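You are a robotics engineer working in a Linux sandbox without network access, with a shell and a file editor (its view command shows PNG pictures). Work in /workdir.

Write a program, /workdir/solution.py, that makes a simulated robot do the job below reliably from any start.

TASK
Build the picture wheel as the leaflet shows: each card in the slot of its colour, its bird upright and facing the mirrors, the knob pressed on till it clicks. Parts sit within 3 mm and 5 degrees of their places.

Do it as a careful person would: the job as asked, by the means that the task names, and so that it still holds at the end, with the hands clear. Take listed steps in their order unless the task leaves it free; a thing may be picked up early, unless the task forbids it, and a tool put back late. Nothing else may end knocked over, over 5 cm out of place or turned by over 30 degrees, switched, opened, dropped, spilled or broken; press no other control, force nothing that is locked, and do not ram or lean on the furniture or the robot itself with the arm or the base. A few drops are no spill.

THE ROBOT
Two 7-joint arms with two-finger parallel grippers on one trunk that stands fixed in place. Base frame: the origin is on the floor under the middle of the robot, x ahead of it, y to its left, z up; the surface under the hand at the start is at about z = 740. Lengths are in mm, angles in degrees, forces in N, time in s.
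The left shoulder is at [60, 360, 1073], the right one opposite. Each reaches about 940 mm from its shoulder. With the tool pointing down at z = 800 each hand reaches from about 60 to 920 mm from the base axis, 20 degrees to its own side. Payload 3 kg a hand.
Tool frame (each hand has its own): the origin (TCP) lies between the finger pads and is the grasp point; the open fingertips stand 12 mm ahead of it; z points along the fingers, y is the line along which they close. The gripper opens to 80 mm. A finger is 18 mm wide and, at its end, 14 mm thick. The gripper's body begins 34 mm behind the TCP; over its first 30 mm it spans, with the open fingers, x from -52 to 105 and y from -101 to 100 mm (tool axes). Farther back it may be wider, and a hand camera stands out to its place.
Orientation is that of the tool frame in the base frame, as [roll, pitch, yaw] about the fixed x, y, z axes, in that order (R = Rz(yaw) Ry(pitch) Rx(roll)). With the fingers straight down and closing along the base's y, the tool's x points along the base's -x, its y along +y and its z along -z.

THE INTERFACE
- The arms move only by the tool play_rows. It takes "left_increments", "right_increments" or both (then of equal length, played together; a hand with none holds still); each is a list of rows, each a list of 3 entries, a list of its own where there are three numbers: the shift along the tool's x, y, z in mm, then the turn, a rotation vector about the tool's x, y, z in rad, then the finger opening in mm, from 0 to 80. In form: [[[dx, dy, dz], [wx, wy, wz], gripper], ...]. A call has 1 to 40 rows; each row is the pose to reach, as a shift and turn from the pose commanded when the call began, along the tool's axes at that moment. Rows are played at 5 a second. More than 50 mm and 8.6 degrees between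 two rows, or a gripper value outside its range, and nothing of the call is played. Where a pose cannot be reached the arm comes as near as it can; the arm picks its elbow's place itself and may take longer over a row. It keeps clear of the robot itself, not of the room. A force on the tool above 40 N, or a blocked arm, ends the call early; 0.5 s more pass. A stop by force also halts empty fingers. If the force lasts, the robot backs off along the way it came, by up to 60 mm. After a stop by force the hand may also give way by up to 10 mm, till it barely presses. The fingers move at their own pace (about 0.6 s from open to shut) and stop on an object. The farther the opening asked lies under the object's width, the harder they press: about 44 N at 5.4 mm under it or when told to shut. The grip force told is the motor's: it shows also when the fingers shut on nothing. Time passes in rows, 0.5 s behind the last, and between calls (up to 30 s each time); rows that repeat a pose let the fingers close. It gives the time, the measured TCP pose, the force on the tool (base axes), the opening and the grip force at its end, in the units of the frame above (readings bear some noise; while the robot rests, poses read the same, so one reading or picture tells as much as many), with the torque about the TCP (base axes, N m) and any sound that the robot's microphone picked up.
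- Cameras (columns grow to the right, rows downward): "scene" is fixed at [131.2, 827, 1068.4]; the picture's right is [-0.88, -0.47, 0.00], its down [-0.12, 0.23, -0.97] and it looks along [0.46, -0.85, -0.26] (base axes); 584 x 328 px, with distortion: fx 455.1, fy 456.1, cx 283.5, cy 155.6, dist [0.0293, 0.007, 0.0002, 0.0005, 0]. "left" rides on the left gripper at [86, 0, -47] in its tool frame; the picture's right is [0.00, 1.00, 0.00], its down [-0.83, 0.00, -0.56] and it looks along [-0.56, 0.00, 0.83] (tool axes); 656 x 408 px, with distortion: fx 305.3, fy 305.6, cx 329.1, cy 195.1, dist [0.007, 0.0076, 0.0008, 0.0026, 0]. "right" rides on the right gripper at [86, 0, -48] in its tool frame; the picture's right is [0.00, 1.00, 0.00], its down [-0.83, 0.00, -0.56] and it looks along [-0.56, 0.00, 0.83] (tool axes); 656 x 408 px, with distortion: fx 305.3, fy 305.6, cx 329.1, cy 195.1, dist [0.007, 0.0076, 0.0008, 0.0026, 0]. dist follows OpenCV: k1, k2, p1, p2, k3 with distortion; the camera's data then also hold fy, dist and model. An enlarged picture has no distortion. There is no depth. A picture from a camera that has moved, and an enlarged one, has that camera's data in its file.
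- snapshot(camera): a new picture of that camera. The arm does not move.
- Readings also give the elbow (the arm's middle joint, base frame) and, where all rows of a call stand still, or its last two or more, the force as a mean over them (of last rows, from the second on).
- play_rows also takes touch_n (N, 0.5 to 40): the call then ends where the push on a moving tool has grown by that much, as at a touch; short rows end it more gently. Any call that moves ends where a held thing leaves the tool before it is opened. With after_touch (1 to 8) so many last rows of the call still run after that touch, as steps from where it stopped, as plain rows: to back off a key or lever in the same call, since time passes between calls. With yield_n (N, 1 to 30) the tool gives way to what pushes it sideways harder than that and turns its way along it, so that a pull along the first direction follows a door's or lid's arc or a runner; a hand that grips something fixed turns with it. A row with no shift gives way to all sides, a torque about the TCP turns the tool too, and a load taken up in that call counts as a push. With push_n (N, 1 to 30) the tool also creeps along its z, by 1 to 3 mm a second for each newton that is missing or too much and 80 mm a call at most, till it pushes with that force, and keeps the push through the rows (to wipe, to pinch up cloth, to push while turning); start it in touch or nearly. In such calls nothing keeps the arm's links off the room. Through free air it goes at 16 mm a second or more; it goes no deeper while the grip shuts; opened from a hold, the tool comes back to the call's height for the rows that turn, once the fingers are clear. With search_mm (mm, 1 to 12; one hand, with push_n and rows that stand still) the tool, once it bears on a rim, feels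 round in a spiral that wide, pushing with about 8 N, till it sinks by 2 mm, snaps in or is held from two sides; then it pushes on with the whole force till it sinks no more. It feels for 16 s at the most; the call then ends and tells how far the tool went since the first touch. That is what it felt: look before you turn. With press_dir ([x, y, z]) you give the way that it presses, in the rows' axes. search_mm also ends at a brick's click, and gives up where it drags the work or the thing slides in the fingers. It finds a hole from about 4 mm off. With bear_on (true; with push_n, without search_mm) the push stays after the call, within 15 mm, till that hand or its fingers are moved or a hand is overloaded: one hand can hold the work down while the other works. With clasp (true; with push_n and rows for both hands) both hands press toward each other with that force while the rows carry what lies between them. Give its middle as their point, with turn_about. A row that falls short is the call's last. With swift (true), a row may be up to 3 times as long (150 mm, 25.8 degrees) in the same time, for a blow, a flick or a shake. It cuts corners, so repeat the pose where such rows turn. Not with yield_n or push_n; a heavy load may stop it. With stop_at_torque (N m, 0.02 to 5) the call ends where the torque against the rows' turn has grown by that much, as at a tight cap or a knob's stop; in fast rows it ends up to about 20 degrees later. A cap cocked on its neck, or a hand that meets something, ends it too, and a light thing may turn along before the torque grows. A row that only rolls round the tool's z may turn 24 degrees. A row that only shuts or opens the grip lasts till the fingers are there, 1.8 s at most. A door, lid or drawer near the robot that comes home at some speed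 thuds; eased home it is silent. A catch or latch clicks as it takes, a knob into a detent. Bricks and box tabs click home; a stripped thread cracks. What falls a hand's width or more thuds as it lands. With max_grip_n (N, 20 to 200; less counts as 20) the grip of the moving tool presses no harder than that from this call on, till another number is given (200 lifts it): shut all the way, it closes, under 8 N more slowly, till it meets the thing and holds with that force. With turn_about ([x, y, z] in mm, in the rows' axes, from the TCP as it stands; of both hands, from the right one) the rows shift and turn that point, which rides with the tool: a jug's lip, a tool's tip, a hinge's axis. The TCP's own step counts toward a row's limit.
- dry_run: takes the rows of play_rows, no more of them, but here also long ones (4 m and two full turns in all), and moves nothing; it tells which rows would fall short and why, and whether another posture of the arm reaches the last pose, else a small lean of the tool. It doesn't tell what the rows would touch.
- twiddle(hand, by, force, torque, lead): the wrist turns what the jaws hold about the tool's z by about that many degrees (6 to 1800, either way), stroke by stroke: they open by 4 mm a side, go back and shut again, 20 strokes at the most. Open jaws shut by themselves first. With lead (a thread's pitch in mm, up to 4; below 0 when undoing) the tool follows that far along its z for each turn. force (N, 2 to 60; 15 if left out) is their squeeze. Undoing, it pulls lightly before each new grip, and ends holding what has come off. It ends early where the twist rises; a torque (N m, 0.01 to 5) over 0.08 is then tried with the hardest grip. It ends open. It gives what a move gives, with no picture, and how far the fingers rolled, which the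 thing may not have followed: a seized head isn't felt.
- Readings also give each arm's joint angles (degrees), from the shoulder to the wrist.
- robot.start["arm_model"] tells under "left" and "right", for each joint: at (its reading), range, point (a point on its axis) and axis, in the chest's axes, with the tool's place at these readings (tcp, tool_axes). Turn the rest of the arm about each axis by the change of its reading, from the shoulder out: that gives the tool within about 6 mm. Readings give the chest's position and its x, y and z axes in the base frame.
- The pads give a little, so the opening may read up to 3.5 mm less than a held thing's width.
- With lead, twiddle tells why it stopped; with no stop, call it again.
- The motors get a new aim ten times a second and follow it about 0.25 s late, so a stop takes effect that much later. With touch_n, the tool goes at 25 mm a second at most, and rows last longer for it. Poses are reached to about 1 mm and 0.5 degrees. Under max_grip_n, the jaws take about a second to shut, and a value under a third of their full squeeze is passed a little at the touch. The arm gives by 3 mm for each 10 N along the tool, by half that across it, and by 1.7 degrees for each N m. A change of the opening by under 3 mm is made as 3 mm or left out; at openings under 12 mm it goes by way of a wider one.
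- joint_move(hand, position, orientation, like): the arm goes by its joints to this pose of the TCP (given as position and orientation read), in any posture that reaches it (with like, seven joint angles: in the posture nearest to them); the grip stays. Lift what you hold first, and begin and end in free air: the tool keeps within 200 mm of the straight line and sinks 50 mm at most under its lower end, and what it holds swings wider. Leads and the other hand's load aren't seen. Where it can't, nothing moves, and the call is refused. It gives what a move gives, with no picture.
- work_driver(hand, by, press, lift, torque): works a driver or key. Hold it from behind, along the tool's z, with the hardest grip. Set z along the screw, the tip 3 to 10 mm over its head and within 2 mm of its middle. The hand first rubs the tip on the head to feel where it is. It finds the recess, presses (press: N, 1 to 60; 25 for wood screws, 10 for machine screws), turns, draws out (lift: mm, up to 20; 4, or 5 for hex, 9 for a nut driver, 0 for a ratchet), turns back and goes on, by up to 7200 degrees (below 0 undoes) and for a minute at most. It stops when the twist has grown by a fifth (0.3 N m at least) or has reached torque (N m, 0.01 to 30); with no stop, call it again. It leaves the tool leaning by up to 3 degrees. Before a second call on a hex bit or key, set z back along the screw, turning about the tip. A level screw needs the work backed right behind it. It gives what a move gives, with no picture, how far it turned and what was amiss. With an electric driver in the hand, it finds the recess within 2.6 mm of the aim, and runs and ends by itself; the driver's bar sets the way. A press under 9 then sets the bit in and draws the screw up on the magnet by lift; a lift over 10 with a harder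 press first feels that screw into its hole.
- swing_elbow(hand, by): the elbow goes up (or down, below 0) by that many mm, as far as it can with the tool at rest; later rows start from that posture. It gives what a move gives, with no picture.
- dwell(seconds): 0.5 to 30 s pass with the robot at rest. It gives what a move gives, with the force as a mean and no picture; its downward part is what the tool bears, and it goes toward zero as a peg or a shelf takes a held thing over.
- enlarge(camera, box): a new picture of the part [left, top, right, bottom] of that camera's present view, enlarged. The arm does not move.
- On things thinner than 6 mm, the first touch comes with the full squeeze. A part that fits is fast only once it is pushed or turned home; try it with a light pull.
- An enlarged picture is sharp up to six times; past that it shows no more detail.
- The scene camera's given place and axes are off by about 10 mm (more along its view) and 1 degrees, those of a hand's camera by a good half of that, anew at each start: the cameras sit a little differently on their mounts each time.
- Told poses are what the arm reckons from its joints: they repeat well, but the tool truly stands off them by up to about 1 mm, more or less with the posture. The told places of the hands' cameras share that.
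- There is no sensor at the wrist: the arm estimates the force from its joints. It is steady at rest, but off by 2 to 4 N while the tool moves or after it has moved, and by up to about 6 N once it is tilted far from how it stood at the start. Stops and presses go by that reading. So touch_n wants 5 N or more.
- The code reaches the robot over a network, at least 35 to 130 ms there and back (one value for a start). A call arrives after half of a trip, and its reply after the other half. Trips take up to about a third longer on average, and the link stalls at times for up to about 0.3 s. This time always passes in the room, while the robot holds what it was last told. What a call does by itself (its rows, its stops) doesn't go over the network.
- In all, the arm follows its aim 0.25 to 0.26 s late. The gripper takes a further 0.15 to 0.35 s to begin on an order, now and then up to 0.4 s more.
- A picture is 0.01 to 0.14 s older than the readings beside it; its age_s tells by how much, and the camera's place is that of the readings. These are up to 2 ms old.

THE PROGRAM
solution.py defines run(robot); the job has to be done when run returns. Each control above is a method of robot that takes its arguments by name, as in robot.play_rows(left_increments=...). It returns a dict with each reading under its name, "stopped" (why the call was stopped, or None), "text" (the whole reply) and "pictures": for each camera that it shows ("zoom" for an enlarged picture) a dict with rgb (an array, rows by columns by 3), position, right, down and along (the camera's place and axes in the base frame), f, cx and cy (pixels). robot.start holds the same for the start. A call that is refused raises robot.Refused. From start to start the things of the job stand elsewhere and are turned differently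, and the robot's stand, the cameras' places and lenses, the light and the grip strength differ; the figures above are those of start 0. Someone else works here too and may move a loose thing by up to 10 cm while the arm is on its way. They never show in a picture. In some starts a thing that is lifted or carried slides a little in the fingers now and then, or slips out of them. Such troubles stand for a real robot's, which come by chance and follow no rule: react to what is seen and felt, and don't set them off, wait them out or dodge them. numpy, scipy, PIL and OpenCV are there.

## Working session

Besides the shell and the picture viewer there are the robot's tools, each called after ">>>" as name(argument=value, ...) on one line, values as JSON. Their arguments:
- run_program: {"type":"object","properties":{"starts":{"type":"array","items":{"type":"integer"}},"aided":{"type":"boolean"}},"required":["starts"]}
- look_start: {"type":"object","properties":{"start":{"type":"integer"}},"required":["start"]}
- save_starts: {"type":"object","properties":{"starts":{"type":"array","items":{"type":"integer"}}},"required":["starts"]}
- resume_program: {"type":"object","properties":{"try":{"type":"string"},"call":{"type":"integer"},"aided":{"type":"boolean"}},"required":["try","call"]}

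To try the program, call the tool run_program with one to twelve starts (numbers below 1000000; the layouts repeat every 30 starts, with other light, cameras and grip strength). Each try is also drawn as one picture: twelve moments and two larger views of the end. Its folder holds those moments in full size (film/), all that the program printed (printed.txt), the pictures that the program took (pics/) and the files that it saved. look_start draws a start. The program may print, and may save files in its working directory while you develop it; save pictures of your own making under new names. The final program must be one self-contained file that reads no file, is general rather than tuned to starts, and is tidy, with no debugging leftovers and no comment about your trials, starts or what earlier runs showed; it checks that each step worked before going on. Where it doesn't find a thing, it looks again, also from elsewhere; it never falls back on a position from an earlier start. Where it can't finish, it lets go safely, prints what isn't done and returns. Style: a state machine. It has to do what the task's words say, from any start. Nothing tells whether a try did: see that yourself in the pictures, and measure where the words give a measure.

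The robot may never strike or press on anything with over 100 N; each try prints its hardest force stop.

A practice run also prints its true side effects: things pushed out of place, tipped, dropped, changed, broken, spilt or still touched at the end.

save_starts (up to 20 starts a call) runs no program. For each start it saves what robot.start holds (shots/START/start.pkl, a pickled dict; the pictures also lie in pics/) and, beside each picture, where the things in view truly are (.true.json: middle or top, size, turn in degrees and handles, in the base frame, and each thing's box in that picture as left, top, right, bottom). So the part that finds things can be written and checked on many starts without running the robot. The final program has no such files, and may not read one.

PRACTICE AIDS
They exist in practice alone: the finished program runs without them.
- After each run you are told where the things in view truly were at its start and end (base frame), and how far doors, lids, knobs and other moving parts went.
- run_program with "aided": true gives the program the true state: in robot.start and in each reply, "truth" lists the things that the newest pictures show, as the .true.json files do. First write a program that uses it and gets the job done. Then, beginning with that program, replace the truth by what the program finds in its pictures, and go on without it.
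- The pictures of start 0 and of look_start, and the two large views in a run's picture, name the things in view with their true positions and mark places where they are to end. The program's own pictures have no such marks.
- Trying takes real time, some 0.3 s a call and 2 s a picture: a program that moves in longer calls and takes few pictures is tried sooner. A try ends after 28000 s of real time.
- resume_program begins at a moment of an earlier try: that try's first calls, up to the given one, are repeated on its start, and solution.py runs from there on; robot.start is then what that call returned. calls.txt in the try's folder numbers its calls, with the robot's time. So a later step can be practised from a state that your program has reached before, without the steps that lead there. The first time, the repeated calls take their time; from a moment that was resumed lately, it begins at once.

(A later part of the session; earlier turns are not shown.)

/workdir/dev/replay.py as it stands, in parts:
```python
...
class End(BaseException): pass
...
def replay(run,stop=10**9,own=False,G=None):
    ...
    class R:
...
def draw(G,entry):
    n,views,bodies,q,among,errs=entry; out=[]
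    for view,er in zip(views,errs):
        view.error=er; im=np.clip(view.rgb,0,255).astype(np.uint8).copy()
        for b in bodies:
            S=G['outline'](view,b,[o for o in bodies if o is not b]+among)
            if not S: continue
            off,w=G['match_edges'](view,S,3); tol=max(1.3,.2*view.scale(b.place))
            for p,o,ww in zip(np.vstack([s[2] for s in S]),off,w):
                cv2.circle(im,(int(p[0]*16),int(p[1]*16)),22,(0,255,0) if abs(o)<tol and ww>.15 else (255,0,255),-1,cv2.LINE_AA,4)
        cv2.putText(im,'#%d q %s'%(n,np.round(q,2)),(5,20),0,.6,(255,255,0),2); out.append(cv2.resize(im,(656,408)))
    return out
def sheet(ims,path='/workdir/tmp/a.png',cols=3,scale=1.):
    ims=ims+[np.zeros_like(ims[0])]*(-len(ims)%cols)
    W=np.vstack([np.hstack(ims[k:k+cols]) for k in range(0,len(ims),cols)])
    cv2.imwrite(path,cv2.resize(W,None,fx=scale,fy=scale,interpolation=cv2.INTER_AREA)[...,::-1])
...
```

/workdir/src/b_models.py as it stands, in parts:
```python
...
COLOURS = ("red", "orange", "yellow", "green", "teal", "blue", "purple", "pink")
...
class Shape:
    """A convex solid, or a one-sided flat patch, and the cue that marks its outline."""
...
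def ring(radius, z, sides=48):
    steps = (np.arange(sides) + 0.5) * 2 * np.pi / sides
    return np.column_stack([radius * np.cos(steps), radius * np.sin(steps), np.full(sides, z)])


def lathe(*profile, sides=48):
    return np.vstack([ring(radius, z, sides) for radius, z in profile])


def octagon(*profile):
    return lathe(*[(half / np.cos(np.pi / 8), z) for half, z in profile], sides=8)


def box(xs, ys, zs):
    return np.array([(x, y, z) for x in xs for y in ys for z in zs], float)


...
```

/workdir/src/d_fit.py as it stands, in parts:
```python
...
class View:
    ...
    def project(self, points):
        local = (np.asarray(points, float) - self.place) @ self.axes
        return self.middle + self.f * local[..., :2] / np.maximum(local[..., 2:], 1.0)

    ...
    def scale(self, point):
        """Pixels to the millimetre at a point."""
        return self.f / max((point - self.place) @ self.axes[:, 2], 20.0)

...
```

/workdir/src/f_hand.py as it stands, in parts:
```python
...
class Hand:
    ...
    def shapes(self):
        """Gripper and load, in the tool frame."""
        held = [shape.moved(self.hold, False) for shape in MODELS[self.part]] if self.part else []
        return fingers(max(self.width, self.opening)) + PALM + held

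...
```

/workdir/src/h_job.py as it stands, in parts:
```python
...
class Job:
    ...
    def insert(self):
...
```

View /workdir/runs/010_start0/film.png

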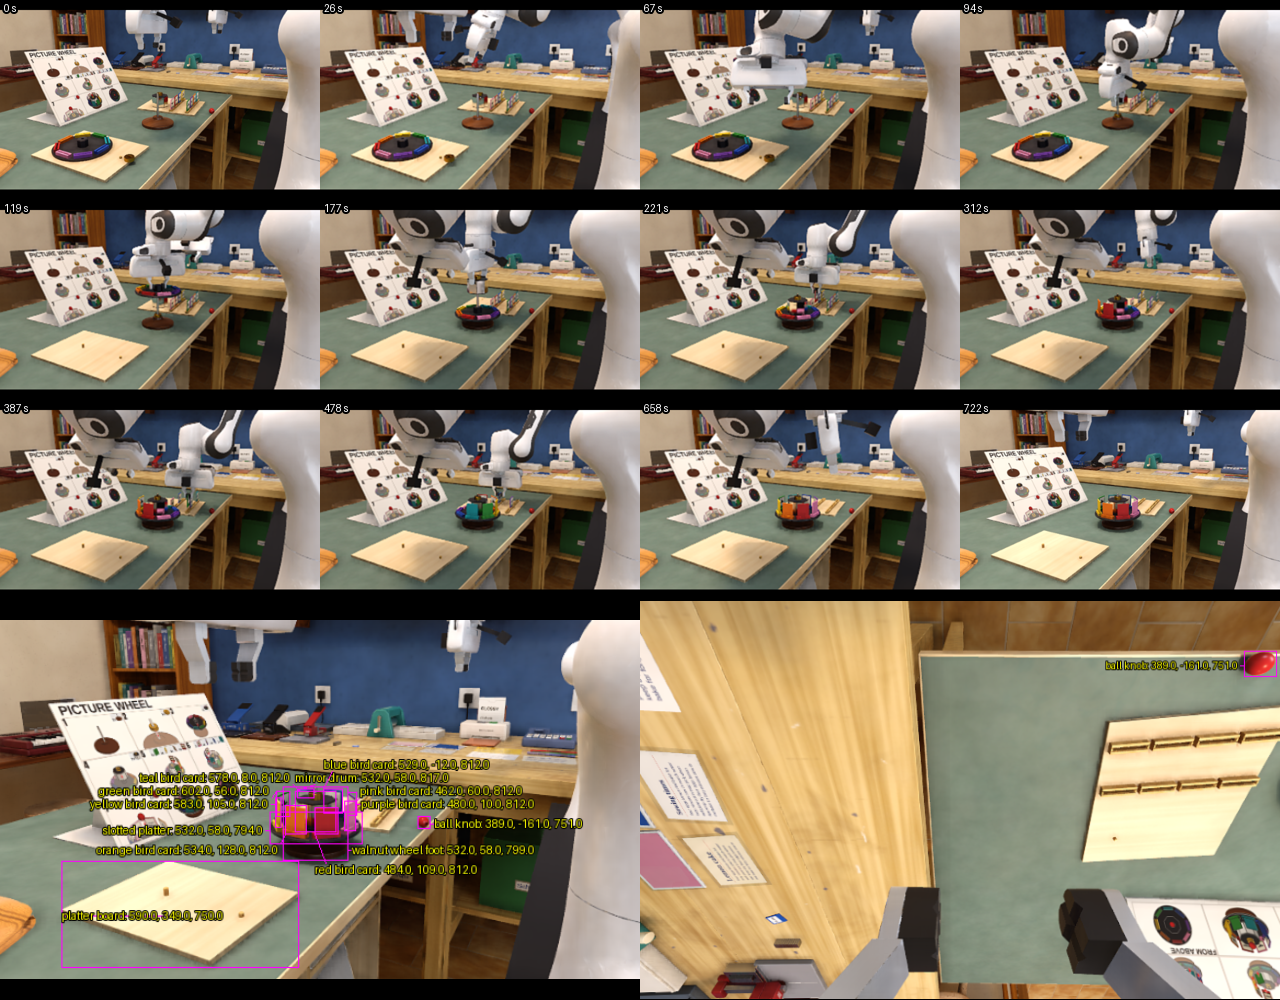

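```bash
cd /workdir; cat > dev/tr.sh <<'E'
#!/bin/bash
# tr.sh RUN [grep pattern]
sed -E 's/the force on the tool changed by as much as was asked.*/TOUCH/; s/np.float64\(([0-9.]+)\)/\1/g; s/ +/ /g; s/tilt //g' /workdir/runs/$1/trace.txt | cut -c1-${W:-200}
E
chmod +x dev/tr.sh; dev/tr.sh 010_start0 | sed -n '168,185p;215,262p'; echo; dev/tr.sh 010_start2 | sed -n '1,3p;19,48p'; dev/tr.sh 010_start2 | grep -A12 'grasp green'
```

```text
[locate blue] #334 t=484
 measure blue True [ 555.7 -208.6 746.5] ERR [ 0.1 1.7 -1.5] 1/0 dyaw -0.4 q 0.90
[grasp blue] #340 t=493
 grasp at [ 556.5 -208. 797.5] yaw -265 lean 1
 lower left -0.1 F [-0.3, 1.0, 0.9]
[inspect_card blue] #346 t=502
 load moved 3.2 hold [ 1.6 0.2 48.3] ERR [-1. 1.5 1.3] 0/0 dyaw 0.2 | foot ERR [-2. 0.9 1.2] 0/0 q [0.85]
[aim blue] #349 t=505
 load moved 0.8 hold [ 1.6 0.2 48.5] ERR [-1.2 1. 1.6] 0/0 dyaw 0.3 | foot ERR [-2.3 1.1 2. ] 0/0 q [0.61, 0.88]
[insert blue] #351 t=510
 lower left 0.1 F [-1.1, 0.0, 0.2]
[check blue] #355 t=514
 at seat blue q 0.91 off [ 0.3 -0.3 -0.8] 0.5 yaw -1.2 ERR [-0.6 0.7 0.1] 0/0 dyaw -0.6
[locate purple] #358 t=517
 measure purple True [ 480.6 -162.8 746.3] ERR [-0.2 1.6 -1.7] 1/0 dyaw -0.9 q 0.89
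[grasp purple] #362 t=524
 grasp at [ 481. -162. 797.3] yaw -265 lean 1
 lower left 0.4 F [-1.3, -0.3, 0.5]
 lower left -0.3 F [0.8, -3.2, 3.0]
[check pink] #415 t=588
 at seat pink q 0.88 off [-0.5 0.1 -1.2] 0.5 yaw 0.4 ERR [-0.8 0.1 -0.3] 0/0 dyaw 0.5
[review pink] #418 t=590
 at seat drum q 0.55 off [ 0.4 -0.7 -0.1] 0.8 yaw -0.1 ERR [-0.8 0.2 0.5] 1/0 dyaw -0.1
 at seat red q 0.87 off [ 0.3 -0.1 -1.3] 0.3 yaw -0.2 ERR [-0.8 1.3 -0.7] 0/0 dyaw -0.3
 at seat orange q 0.87 off [-2.3 1. -0.6] 3.0 yaw 0.1 ERR [-1.6 0.2 -0.1] 3/0 dyaw 0.1
 at seat yellow q 0.82 off [-4.2 0.5 -0.6] 4.5 yaw 0.1 ERR [-3.1 0.8 -0.4] 5/0 dyaw 0.1
 at seat green q 0.89 off [-0.5 -0.2 -2.1] 0.4 yaw 0.2 ERR [-0.7 1.9 -1.8] 0/0 dyaw 0.1
 at seat teal q 0.67 off [ 1.1 0.2 -3.9] 1.6 yaw -0.4 ERR [-0.6 1.2 -3.4] 2/6 dyaw -0.4
 at seat blue q 0.91 off [-3.3 -0.2 -1.5] 3.3 yaw -0.5 ERR [ 0.6 2.7 -0.9] 3/0 dyaw 0.5
 at seat purple q 0.94 off [-0.2 -0.2 -1.9] 0.3 yaw -0.2 ERR [-0.7 1.3 -1.1] 0/0 dyaw -0.3
 at seat pink q 0.73 off [ 0.1 -0.7 -1. ] 0.4 yaw -0.1 ERR [-0.6 0.9 -0.3] 0/0 dyaw -0.2
[turn_wheel orange] #425 t=604
 lower left -0.6 F [-2.0, 0.8, 0.1]
 measure foot True [530.4 58.6 740.5] ERR [-1.6 0.6 1. ] 0/0 q 0.78
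[locate orange] #439 t=632
 measure orange False [490.3 -0.6 785.9] q 0.00
 #444 right [313.2, 300.6, 997.8] F [0.3, 0.7, 0.1] w 38.2 right hand out of reach, approached as far as the arm can: row 12 (row 12: the arm would meet the other arm; short by 22.0 mm and 1.0 degrees
 #445 right [312.5, 300.2, 998.4] F [-0.1, 1.1, -0.1] w 38.2 right hand out of reach, approached as far as the arm can: row 1 (row 1: the arm would meet the other arm; short by 36.0 mm and 2.0 degrees
 TROUBLE the right hand did not get where it should #445 q [0.0]
[recover orange] #445 t=645
[locate orange] #445 t=645
 measure orange False [490.3 -0.6 785.9] q 0.00
 #450 right [313.0, 298.7, 999.1] F [-1.0, 0.6, 0.9] w 38.2 right hand out of reach, approached as far as the arm can: row 12 (row 12: the arm would meet the other arm; short by 25.0 mm and 1.0 degree
 #451 right [312.7, 299.1, 999.0] F [-1.1, 0.8, 1.1] w 38.2 right hand out of reach, approached as far as the arm can: row 1 (row 1: the arm would meet the other arm; short by 37.0 mm and 2.0 degrees)
 TROUBLE the right hand did not get where it should #451 q [0.69]
[recover orange] #451 t=659
[locate orange] #451 t=659
 measure orange False [490.3 -0.6 785.9] q 0.00
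 #456 right [313.0, 298.2, 995.2] F [-1.7, 0.5, 0.7] w 38.2 right hand out of reach, approached as far as the arm can: row 11 (row 11: the arm would meet the other arm; short by 10.0 mm and 0.0 degree
 #457 right [312.8, 298.1, 995.6] F [-0.5, 0.8, 0.9] w 38.2 right hand out of reach, approached as far as the arm can: row 1 (row 1: the arm would meet the other arm; short by 40.0 mm and 2.0 degrees)
 TROUBLE the right hand did not get where it should #457 q [0.82]
[recover orange] #457 t=672
[locate orange] #457 t=672
 measure orange False [490.3 -0.6 785.9] q 0.00
 #462 right [316.3, 294.9, 997.2] F [-1.0, 1.5, -0.2] w 38.2 right hand out of reach, approached as far as the arm can: row 11 (row 11: the arm would meet the other arm; short by 14.0 mm and 1.0 degre
 #463 right [315.3, 295.9, 995.8] F [-0.8, 1.4, -0.3] w 38.2 right hand out of reach, approached as far as the arm can: row 1 (row 1: the arm would meet the other arm; short by 34.0 mm and 2.0 degrees
 TROUBLE the right hand did not get where it should #463 q [0.8]
[recover orange] #463 t=686
[locate orange] #463 t=686
 measure orange False [490.3 -0.6 785.9] q 0.00
 #468 right [313.8, 299.0, 996.0] F [-1.5, 0.0, 0.0] w 38.2 right hand out of reach, approached as far as the arm can: row 11 (row 11: the arm would meet the other arm; short by 11.0 mm and 1.0 degree
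 #469 right [313.8, 298.8, 996.9] F [-1.7, 0.3, -0.2] w 38.2 right hand out of reach, approached as far as the arm can: row 1 (row 1: the arm would meet the other arm; short by 34.0 mm and 2.0 degrees
 TROUBLE the right hand did not get where it should #469 q [0.32]
[recover orange] #469 t=699
[locate orange] #469 t=699
 measure orange False [490.3 -0.6 785.9] q 0.00

[survey foot] #0 t=0
 calibrated right [ 94.7 -1.6 -52.3] [453.7 74.6 738.4] ERR [-0.3 1.5 -1.1] 0/0 q 0.93
 calibrated left [ 87.3 4.3 -52.9] [453. 73.2 738.8] ERR [-1. 0.1 -0.7] 0/0 q 0.94
 lower left -0.1 F [0.1, 0.2, 3.6]
[aim platter] #66 t=110
 load moved 2.4 hold [-0.9 -0. 25.4] ERR [ 0.4 0.3 -1.2] 1/0 dyaw 0.0 | foot ERR [-0. -1.4 -1.1] 0/0 q [0.77, 0.91]
[insert platter] #69 t=113
 #74 left [453.1, 72.1, 873.2] F [-0.8, 1.3, 2.6] w 30.0 stopped in row 7 (left hand): TOUCH
 #75 left [452.9, 72.2, 873.0] F [-0.5, 0.8, 1.8] w 30.0 stopped in row 2 (left hand): TOUCH
 lower left 44.3 F [-0.5, 0.8, 1.8]
 TROUBLE the platter did not go in #76 q [0.77, 0.91]
[recover platter] #76 t=121
[aim platter] #77 t=121
 load moved 0.2 hold [-0.8 0. 25.4] ERR [ 0.5 0.8 -1.5] 0/0 dyaw -0.0 | foot ERR [-0.2 -1.5 -1.2] 0/0 q [0.79, 0.86]
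[insert platter] #80 t=122
 #83 left [452.4, 72.1, 873.1] F [-1.2, 0.1, 2.2] w 30.0 stopped in row 7 (left hand): TOUCH
 #84 left [452.4, 72.1, 872.9] F [0.3, 1.1, 1.1] w 30.0 stopped in row 3 (left hand): TOUCH
 lower left 44.2 F [0.3, 1.1, 1.1]
 TROUBLE the platter did not go in #85 q [0.79, 0.86]
[recover platter] #85 t=128
[aim platter] #86 t=129
 load moved 3.9 hold [-0.6 0. 29.3] ERR [ 0.2 0.7 -1.6] 1/1 dyaw 0.1 | foot ERR [ 0.1 -1.4 -1.2] 0/0 q [0.78, 0.87]
 load moved 0.3 hold [-0.7 0. 29.3] ERR [-0. 1.2 -1.8] 0/0 dyaw 0.0 | foot ERR [-0. -1.7 -1.2] 0/0 q [0.77, 0.88]
[insert platter] #92 t=131
 #95 left [453.1, 68.9, 886.8] F [-1.0, -0.7, 2.1] w 29.8 stopped in row 4 (left hand): TOUCH
 #96 left [453.1, 68.9, 886.8] F [-1.9, -0.3, 3.0] w 29.8 stopped in row 3 (left hand): TOUCH
 lower left 58.2 F [-1.9, -0.3, 3.0]
 TROUBLE the platter did not go in #97 q [0.77, 0.88]
[recover platter] #97 t=136
[aim platter] #98 t=137
 load moved 0.3 hold [-0.6 -0. 29.3] ERR [ 0.2 0.9 -1.6] 0/0 dyaw 0.1 | foot ERR [-0.2 -1.5 -1.1] 0/0 q [0.78, 0.86]
[insert platter] #101 t=138
 #106 left [453.1, 73.0, 875.8] F [-0.6, 0.5, 0.2] w 29.8 stopped in row 7 (left hand): TOUCH
[grasp green] #227 t=315
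 grasp at [ 498.3 -129.3 796. ] yaw 89 lean 1
 lower left 0.4 F [-0.6, -1.0, -0.9]
[inspect_card green] #235 t=325
 load moved 4.4 hold [ 3.6 0.5 48.4] ERR [0.6 1.6 0.3] 1/0 dyaw 1.1 | foot ERR [-0.3 1.5 -0.6] 0/0 q [0.92]
[aim green] #238 t=327
 TROUBLE the green does not lie in the fingers as it should #240 q [0.41, 0.86]
[recover green] #240 t=329
[inspect_card green] #241 t=331
 load moved 0.3 hold [ 3.4 0.8 48.4] ERR [ 0.4 2.2 -0. ] 1/0 dyaw 1.4 | foot ERR [-0.3 1.5 -0.6] 0/0 q [0.89]
[aim green] #244 t=332
 TROUBLE the green does not lie in the fingers as it should #246 q [0.48, 0.85]
[recover green] #246 t=333
```

```bash
cd /workdir; dev/tr.sh 010_start18 | sed -n '1,62p'; dev/tr.sh 010_start18 | grep TROUBLE | tail -13
```

```text
[survey foot] #0 t=0
 calibrated right [ 80.9 -1.2 -43.8] [653.8 20.3 739.5] ERR [ 0.8 -0.7 0. ] 0/0 q 0.93
 calibrated left [ 85.5 1.4 -50. ] [653.3 20.3 739.3] ERR [ 0.2 -0.7 -0.2] 0/0 q 0.93
[locate bearing] #31 t=53
 measure bearing True [522.3 270.3 750.5] ERR [ 1.3 0.3 -1.5] 37/36 q 0.88
[grasp bearing] #36 t=64
 grasp at [517.2 270.1 757.3] yaw -179 lean 37
 lower left 0.3 F [-2.2, 2.2, -1.2]
[aim bearing] #46 t=79
 load moved 0.8 hold [-0.3 0.2 8.6] ERR [ 1.5 0.2 -0.9] 0/0 | foot ERR [ 1.5 -0.3 0.1] 0/0 q [0.98, 0.94]
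[insert bearing] #51 t=91
 lower left -0.3 F [0.0, -1.6, 0.1]
[check bearing] #56 t=99
 at seat bearing q 0.89 off [ 0.3 0.4 -0.5] 0.9 yaw 1.1 ERR [ 0.4 -0.6 -1. ] 1/0 
[locate platter] #59 t=102
 measure platter True [690. 261.2 747.4] ERR [ 0. 0.2 -0.6] 0/0 dyaw 0.2 q 0.89
[grasp platter] #63 t=107
 grasp at [690. 261.2 772.4] yaw -89 lean 0
 lower left -0.4 F [1.0, -0.3, -0.6]
[aim platter] #69 t=116
 load moved 1.4 hold [-0.5 0.3 24.1] ERR [ 1.6 -0.7 0.1] 1/1 dyaw -0.5 | foot ERR [ 1.5 -2.4 -0.1] 0/0 q [0.72, 0.96]
[insert platter] #72 t=119
 #74 left [654.1, 19.5, 872.2] F [0.5, -1.1, -0.3] w 29.8 stopped in row 7 (left hand): TOUCH
 #75 left [654.2, 19.7, 871.5] F [-1.6, 0.8, -2.3] w 29.8 stopped in row 3 (left hand): TOUCH
 lower left 42.3 F [-1.6, 0.8, -2.3]
 TROUBLE the platter did not go in #76 q [0.72, 0.96]
[recover platter] #76 t=124
[aim platter] #77 t=125
 load moved 1.0 hold [-0.2 0.3 24.1] ERR [ 0.9 -0.6 -0.6] 1/1 dyaw -0.3 | foot ERR [ 1.3 -3.3 0. ] 0/0 q [0.72, 0.93]
[insert platter] #80 t=126
 #85 left [653.1, 19.0, 872.2] F [2.3, -0.8, 1.2] w 29.8 stopped in row 6 (left hand): TOUCH
 lower left 43.0 F [2.3, -0.8, 1.2]
 TROUBLE the platter did not go in #86 q [0.72, 0.93]
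[recover platter] #86 t=132
[aim platter] #87 t=133
 load moved 0.2 hold [-0.1 0.3 24.1] ERR [ 1.1 -0.4 -0.7] 0/0 dyaw -0.0 | foot ERR [ 1.4 -3.2 0.1] 0/0 q [0.72, 0.96]
[insert platter] #90 t=134
 #93 left [653.9, 16.3, 882.0] F [-0.9, -1.6, 1.4] w 29.8 stopped in row 5 (left hand): TOUCH
 #94 left [654.2, 16.1, 882.0] F [-0.7, -1.5, 1.5] w 29.8 stopped in row 3 (left hand): TOUCH
 lower left 52.7 F [-0.7, -1.5, 1.5]
 TROUBLE the platter did not go in #95 q [0.72, 0.96]
[recover platter] #95 t=139
[aim platter] #96 t=140
 load moved 0.3 hold [-0.1 0.3 24. ] ERR [ 1.3 -0.6 -0.2] 0/0 dyaw -0.0 | foot ERR [ 1.4 -2.6 0.1] 0/0 q [0.73, 0.93]
[insert platter] #99 t=141
 #102 left [654.2, 19.9, 871.7] F [-1.7, 0.1, 0.0] w 29.8 stopped in row 7 (left hand): TOUCH
 #103 left [654.0, 20.0, 871.0] F [-0.8, -0.3, -1.4] w 29.8 stopped in row 3 (left hand): TOUCH
 lower left 41.7 F [-0.8, -0.3, -1.4]
 TROUBLE the platter did not go in #104 q [0.73, 0.93]
[recover platter] #104 t=147
[aim platter] #105 t=148
 load moved 0.1 hold [-0.1 0.3 24. ] ERR [ 0.8 -0. -0.5] 0/0 dyaw -0.2 | foot ERR [ 1.5 -2.5 -0. ] 0/0 q [0.72, 0.93]
[insert platter] #108 t=148
 #113 left [653.3, 17.9, 880.6] F [1.1, -0.4, -0.3] w 29.8 stopped in row 5 (left hand): TOUCH
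 #114 left [653.0, 17.8, 880.7] F [0.9, 1.7, -1.2] w 29.8 stopped in row 3 (left hand): TOUCH
 lower left 51.5 F [0.9, 1.7, -1.2]
 TROUBLE the platter did not go in #115 q [0.72, 0.93]
[recover platter] #115 t=155
[aim platter] #116 t=156
 load moved 0.1 hold [-0.1 0.3 24. ] ERR [ 1.4 -0.5 -0.2] 0/1 dyaw -0.0 | foot ERR [ 1.4 -2.5 0. ] 0/0 q [0.72, 0.95]
[insert platter] #119 t=157
 #121 left [654.9, 17.6, 881.5] F [1.1, 0.7, -2.1] w 29.8 stopped in row 5 (left hand): TOUCH
 TROUBLE the yellow is not where it was #220 q [0.81]
 TROUBLE the green does not lie in the fingers as it should #263 q [0.45, 0.86]
 TROUBLE the green does not lie in the fingers as it should #269 q [0.44, 0.85]
 TROUBLE the green does not lie in the fingers as it should #275 q [0.47, 0.85]
 TROUBLE the green does not lie in the fingers as it should #281 q [0.44, 0.84]
 TROUBLE the blue does not lie in the fingers as it should #353 q [0.49, 0.81]
 TROUBLE the blue does not lie in the fingers as it should #359 q [0.45, 0.78]
 TROUBLE the blue does not lie in the fingers as it should #365 q [0.44, 0.79]
 TROUBLE the blue does not lie in the fingers as it should #371 q [0.4, 0.82]
 TROUBLE the blue does not lie in the fingers as it should #377 q [0.46, 0.81]
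 TROUBLE the blue does not lie in the fingers as it should #383 q [0.45, 0.77]
 TROUBLE the blue does not lie in the fingers as it should #389 q [0.46, 0.8]
 TROUBLE the blue does not lie in the fingers as it should #395 q [0.42, 0.78]
```

```bash
cd /workdir; python dev/replay.py runs/010_start0 82 94 138 148 150 183 own | tail -3
```

```text
orange: the orange does not sit right
[recover orange] #183 t=274
[locate orange] #183 t=274
```

View /workdir/tmp/a.png

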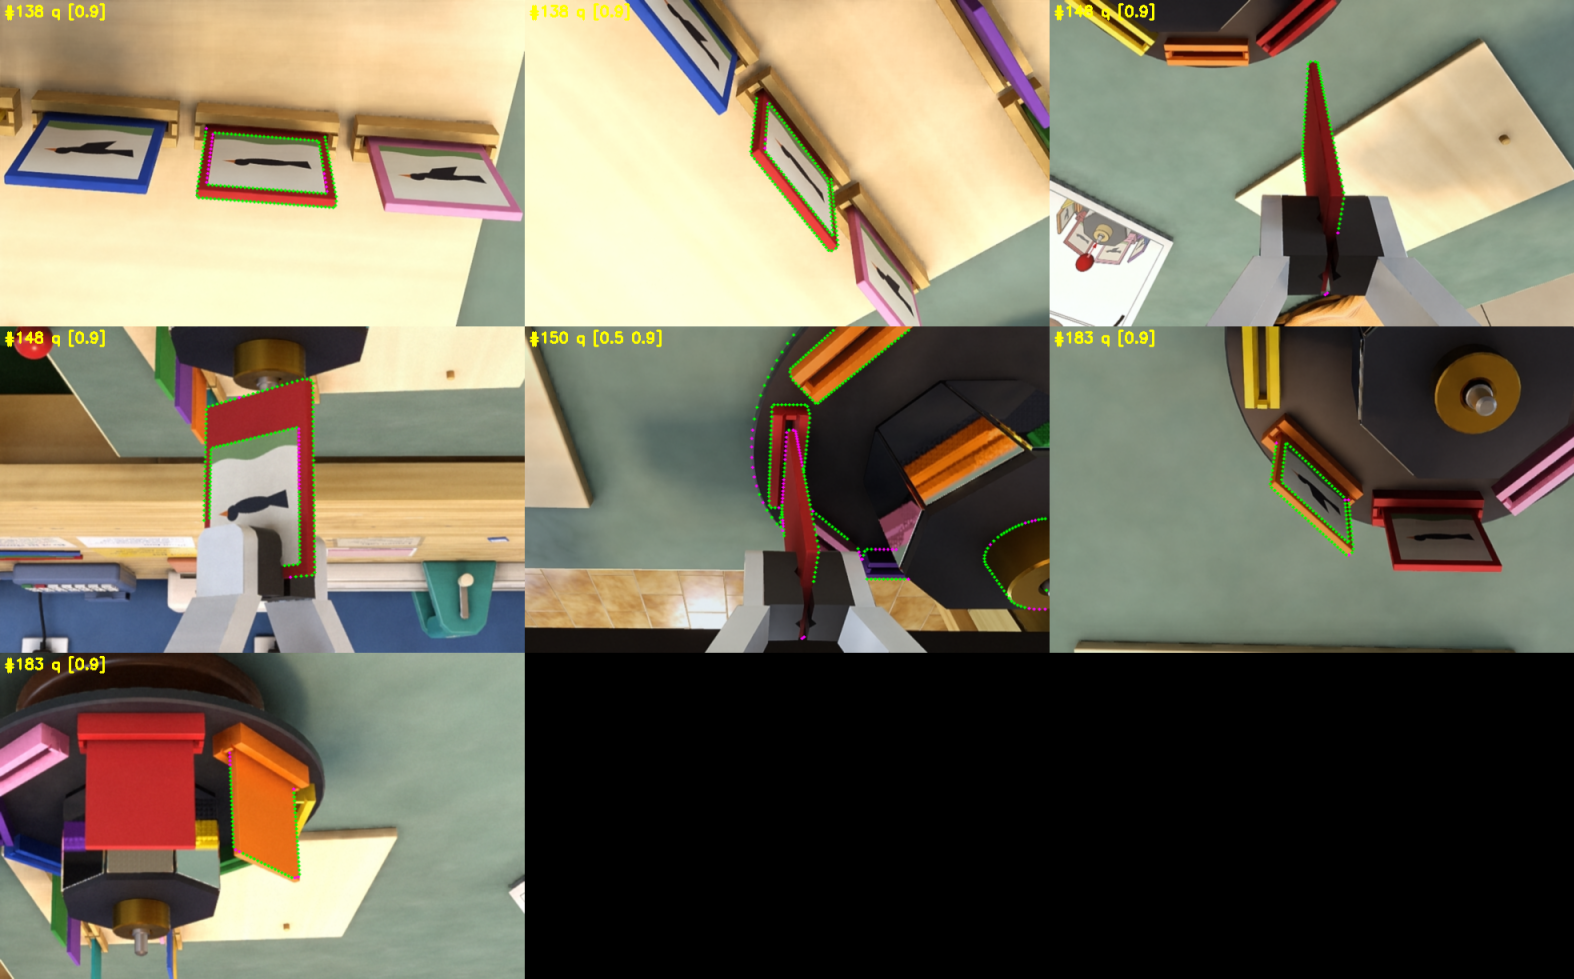

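```bash
cd /workdir; cat > dev/dims2.py <<'E'
import sys,pickle; sys.path.insert(0,'dev')
import replay as R, numpy as np, io, contextlib
data=[]
for run in ('010_start0','010_start2','010_start18'):
    with contextlib.redirect_stdout(io.StringIO()): G=R.replay('runs/'+run,300,own=True)
    last={}
    for f in G['_FITS']: last[(f[0],f[2][0].shapes[0].mark,len(f[2][0].shapes))]=f
    data+=[(run,G,f) for f in last.values()]
globals().update({k:v for k,v in G.items() if not k.startswith('__')})
def resid(G,f,shapes,slack):
    n,views,bodies,q,among,errs=f
    b=G['Body'](shapes,bodies[0].pose,slack); G['_fit'](views,[b],1.5,among,loose=.3,rounds=3)
    r=[]
    for v in views:
        S=G['outline'](v,b,among)
        if S:
            o,w=G['match_edges'](v,S,6); o=o/v.scale(b.place); r+=list(np.where(w>.15,np.minimum(o**2,.16),.16))
    return np.mean(r),b
def tune(name,d,mk,F,slack):
    cost=lambda d:np.mean([resid(G,f,mk(d,f),slack)[0] for _,G,f in F])
    best=cost(d); print(name,len(F),best)
    for step in (.6,.3,.15):
        for k in d:
            for s in (1,-1):
                while True:
                    e=dict(d); e[k]+=s*step; c=cost(e)
                    if c<best-1e-5: best,d=c,e
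                    else: break
        print(step,round(best,4),{k:round(v,2) for k,v in d.items()},flush=True)
    return d
if sys.argv[1]=='card':
    F=[x for x in data if x[2][2][0].shapes[0].mark in COLOURS and len(x[2][1])==2 and x[2][3][0]>.8]
    F=[x for x in F if len(x[2][2][0].shapes)==2][:12]+[x for x in F if len(x[2][2][0].shapes)==3][:6]
    mk=lambda d,f:[Shape(box((-d['t'],d['t']),(-d['W'],d['W']),(0,d['H'])),f[2][0].shapes[0].mark),Shape(box((d['t']+d['dx'],),(-d['w'],d['w']),(d['z0'],d['z1'])),'pale',X)]+f[2][0].shapes[2:]
    tune('card',dict(w=17.6,z0=13,z1=49.3,dx=0,t=1.5,W=20,H=52),mk,F,(2,2,2,1,1,1))
else:
    F=[x for x in data if len(x[2][2][0].shapes)==4 and x[2][2][0].shapes[1].mark=='dark' and len(x[2][1])>=2]
    mk=lambda d,f:[Shape(octagon((33.,0),(33.,d['z0']-.5))),Shape(octagon((d['a'],d['z0']),(d['a'],d['z'])),'dark'),Shape(lathe((d['R'],d['z']),(d['R'],62-d['c']),(d['R']-d['c'],62)),'brass'),Shape(ring(d['rh'],62,32),'any',Z)]
    d=tune('drum',dict(z=52,z0=50,a=33.7,R=13,c=.6,rh=5.5),mk,F,(3,3,5,2,2,2))
    ims=[]
    for run,G,f in F:
        r,b=resid(G,f,mk(d,f),(3,3,5,2,2,2)); print(run,f[0],b.place,round(b.quality,2))
        ims+=R.draw(G,(f[0],f[1],[b],[b.quality],f[4],[v.error for v in f[1]]))
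    R.sheet(ims[:4]+ims[-2:])
E
(timeout 550 python dev/dims2.py card > tmp/card.txt 2>&1 &) ; timeout 550 python dev/dims2.py drum; sleep 45; cat tmp/card.txt
```

```text
drum 14 0.09361756414653141
0.6 0.0819 {'z': 52.6, 'z0': 49.4, 'a': 33.7, 'R': 12.4, 'c': 1.2, 'rh': 5.5}
0.3 0.0744 {'z': 52.3, 'z0': 49.1, 'a': 33.7, 'R': 12.7, 'c': 0.3, 'rh': 5.5}
0.15 0.0737 {'z': 52.3, 'z0': 49.1, 'a': 33.85, 'R': 12.7, 'c': 0.3, 'rh': 5.5}
010_start0 84 [ 619.3 -139.1  751.4] 0.67
010_start0 95 [531.7  59.  864. ] 0.73
010_start0 104 [531.2  60.7 866.4] 0.72
010_start0 115 [530.5  61.3 866. ] 0.71
010_start0 119 [530.6  61.5 866.8] 0.71
010_start0 123 [530.6  61.5 866.7] 0.71
010_start0 127 [530.3  61.3 866.2] 0.71
010_start0 134 [531.1  60.2 784.8] 0.57
010_start2 119 [693.8 -72.3 741.4] 0.73
010_start2 129 [454.8  74.9 864.4] 0.82
010_start2 136 [454.4  75.2 783.3] 0.63
010_start18 144 [ 730.4 -207.2  747.1] 0.75
010_start18 154 [655.3  20.2 863.3] 0.79
010_start18 164 [654.4  21.5 784. ] 0.63
card 18 0.034666574205513084
0.6 0.0225 {'w': 17.0, 'z0': 13, 'z1': 48.7, 'dx': 0, 't': 1.5, 'W': 20, 'H': 52}
0.3 0.0178 {'w': 17.3, 'z0': 12.7, 'z1': 49.0, 'dx': 0, 't': 1.5, 'W': 20, 'H': 52}
0.15 0.0111 {'w': 17.15, 'z0': 12.85, 'z1': 49.0, 'dx': 0.15, 't': 1.5, 'W': 19.85, 'H': 51.85}
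```

View /workdir/tmp/a.png

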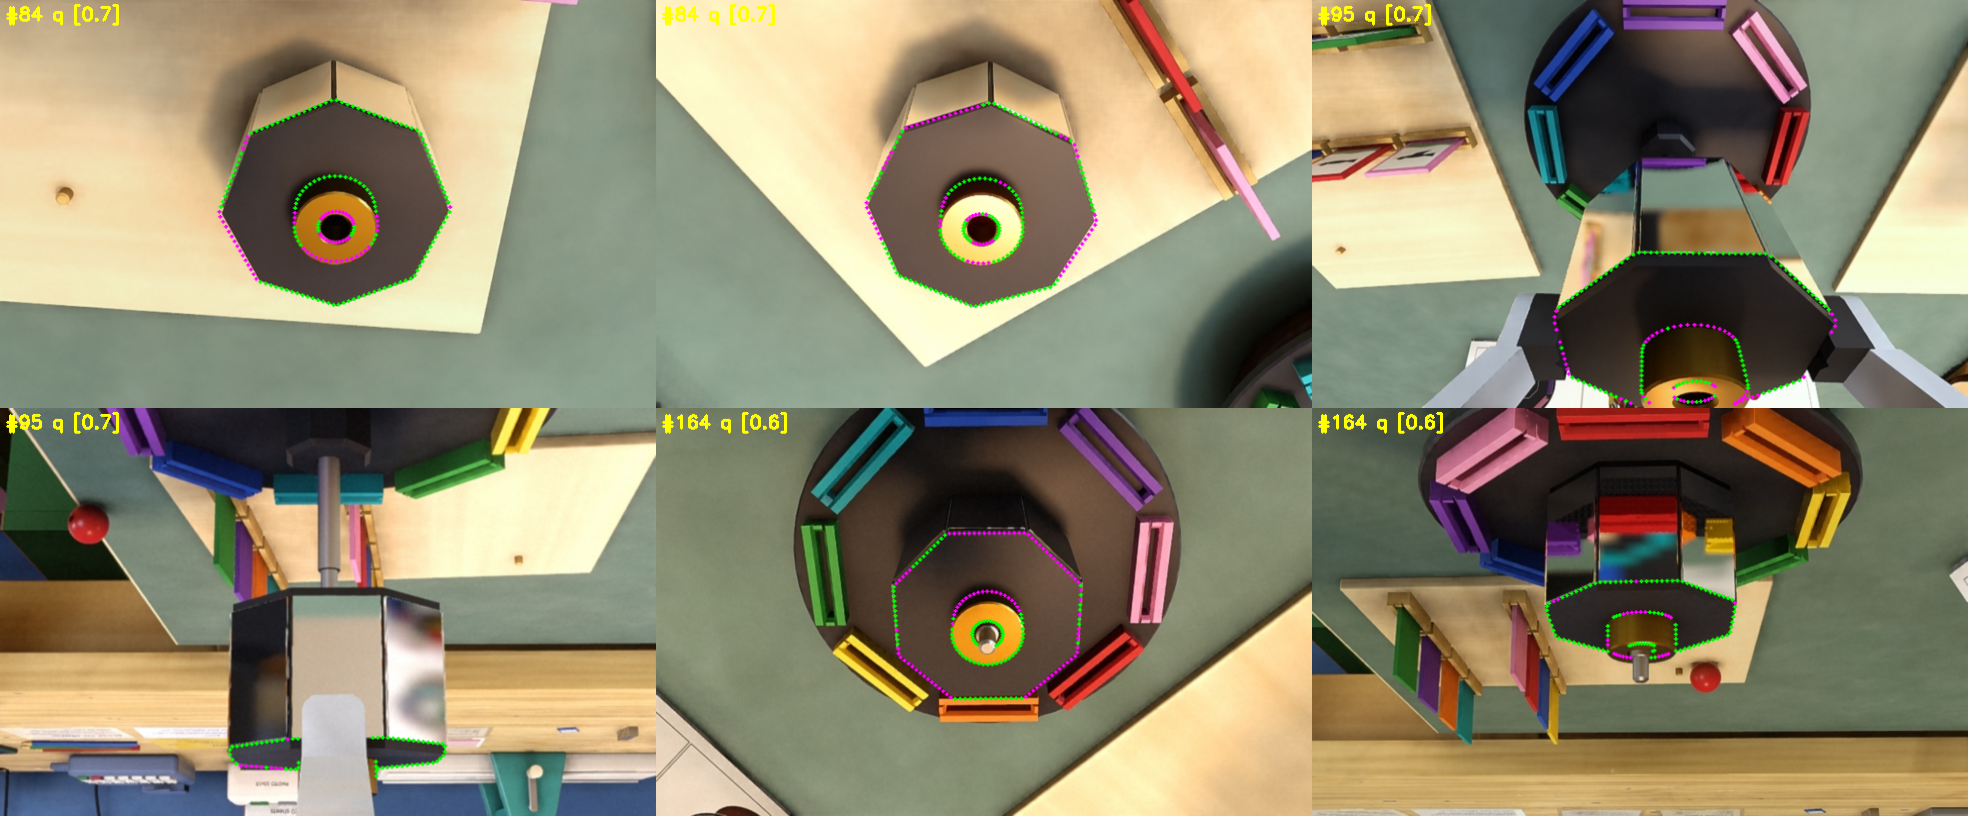

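```bash
cd /workdir; ls runs/010_start18/pics | grep png | sed -n '36,52p' | tr '\n' ' '; python - <<'E'
import cv2,numpy as np
def g(f,x0,y0,w,h,s):
    im=cv2.imread(f)[y0:y0+h,x0:x0+w]; im=(255*(im/255.)**.6).astype(np.uint8)
    return cv2.resize(im,None,fx=s,fy=s,interpolation=cv2.INTER_CUBIC)
import glob
a=g('runs/010_start18/pics/153_zoom.png',180,150,300,240,3.2)
b=g('runs/010_start18/pics/164_zoom.png',180,40,300,240,3.2)
cv2.imwrite('tmp/a.png',np.hstack([a,b]))
E
```

```text
120_zoom.png 129_zoom.png 130_zoom.png 141_zoom.png 142_zoom.png 149_zoom.png 150_zoom.png 161_zoom.png 162_zoom.png 166_zoom.png 168_zoom.png 170_zoom.png 172_zoom.png 181_zoom.png 182_zoom.png 192_zoom.png 193_zoom.png [ WARN:0@0.008] global loadsave.cpp:275 findDecoder imread_('runs/010_start18/pics/153_zoom.png'): can't open/read file: check file path/integrity
Traceback (most recent call last):
  File "<stdin>", line 6, in <module>
  File "<stdin>", line 3, in g
TypeError: 'NoneType' object is not subscriptable
```

View /workdir/tmp/a.png

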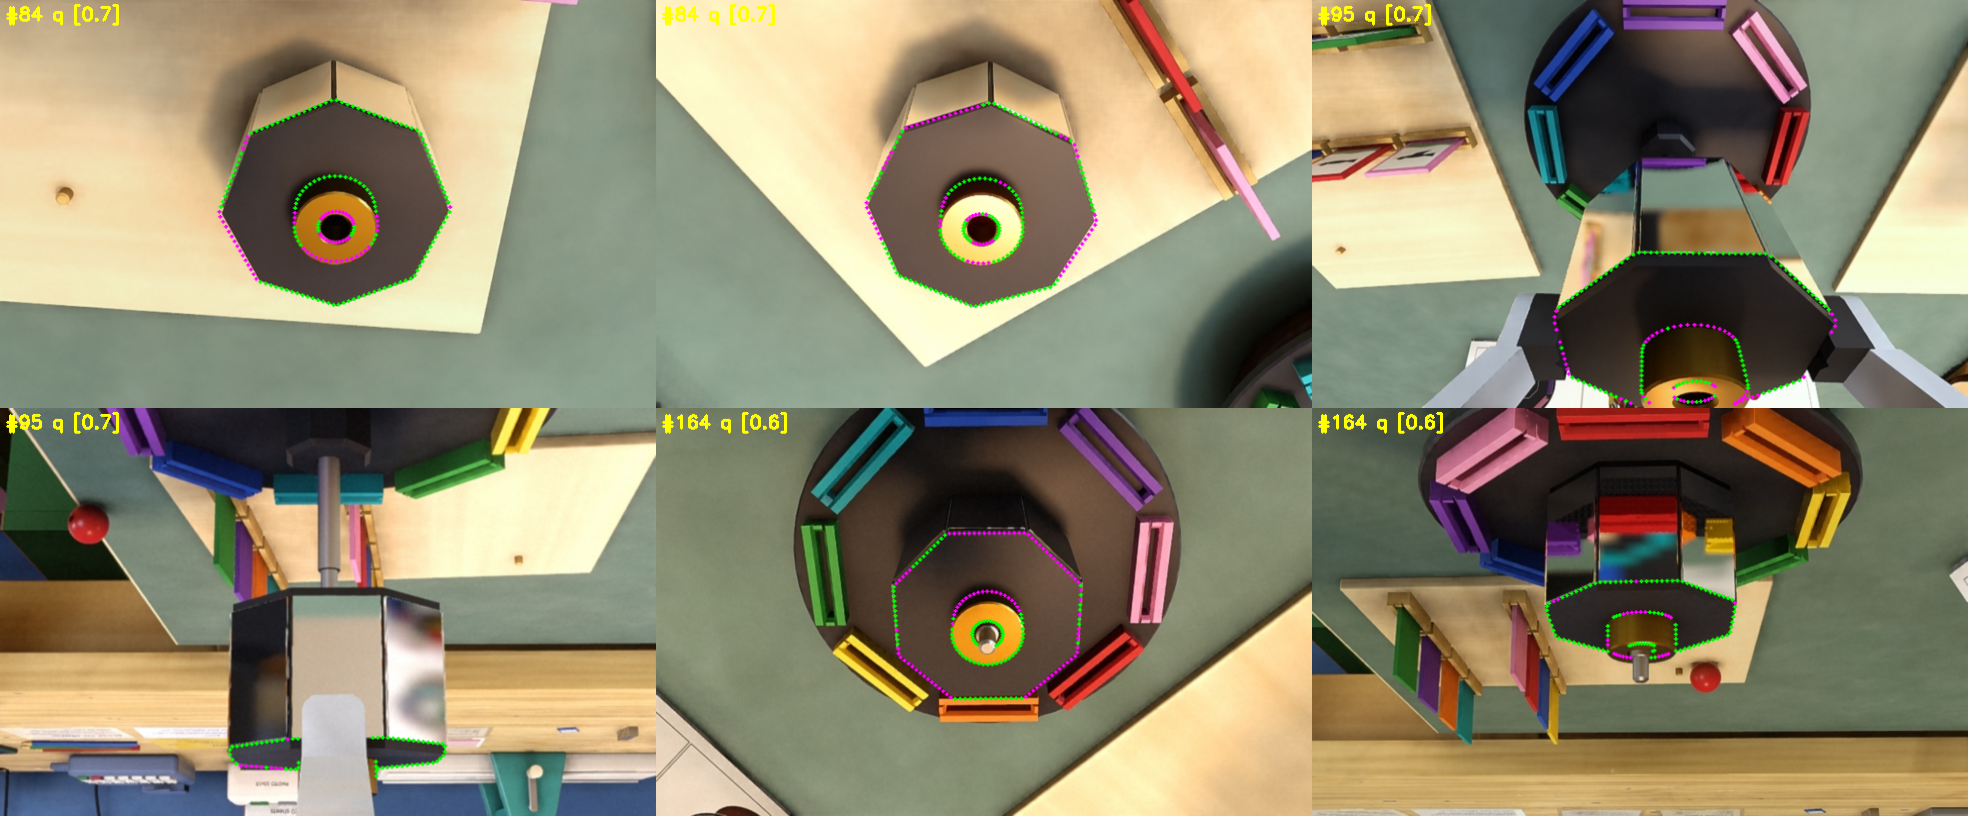

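```bash
cd /workdir; cat > tmp/c.py <<'E'
import sys; sys.path.insert(0,'dev')
import replay as R, numpy as np, io, contextlib, cv2
with contextlib.redirect_stdout(io.StringIO()): G=R.replay('runs/010_start18',165,own=True)
F={f[0]:f for f in G['_FITS']}
def g(v,P,r):
    c=v.project(P); s=v.scale(P); k=480/(r*s)
    M=np.array([[-k,0,480+k*c[0]],[0,-k,400+k*c[1]]])
    return (255*(np.clip(cv2.warpAffine(v.rgb,M,(960,800),flags=cv2.INTER_CUBIC),0,255)/255)**.6).astype(np.uint8)
a=F[154]; b=F[164]
R.sheet([g(a[1][1],a[2][0].place+[0,0,25],48),g(b[1][1],b[2][0].place+[0,0,40],48)],cols=2)
E
python tmp/c.py; grep -c . runs/010_start18/calls.txt; sed -n '128,132p;140,143p' runs/010_start18/calls.txt
```

```text
403
128 164.1 s play_rows
129 164.9 s play_rows
130 165.6 s play_rows
131 166.4 s play_rows
132 170.8 s play_rows
140 184.8 s enlarge
141 188.4 s play_rows
142 188.5 s enlarge
143 191.1 s play_rows
```

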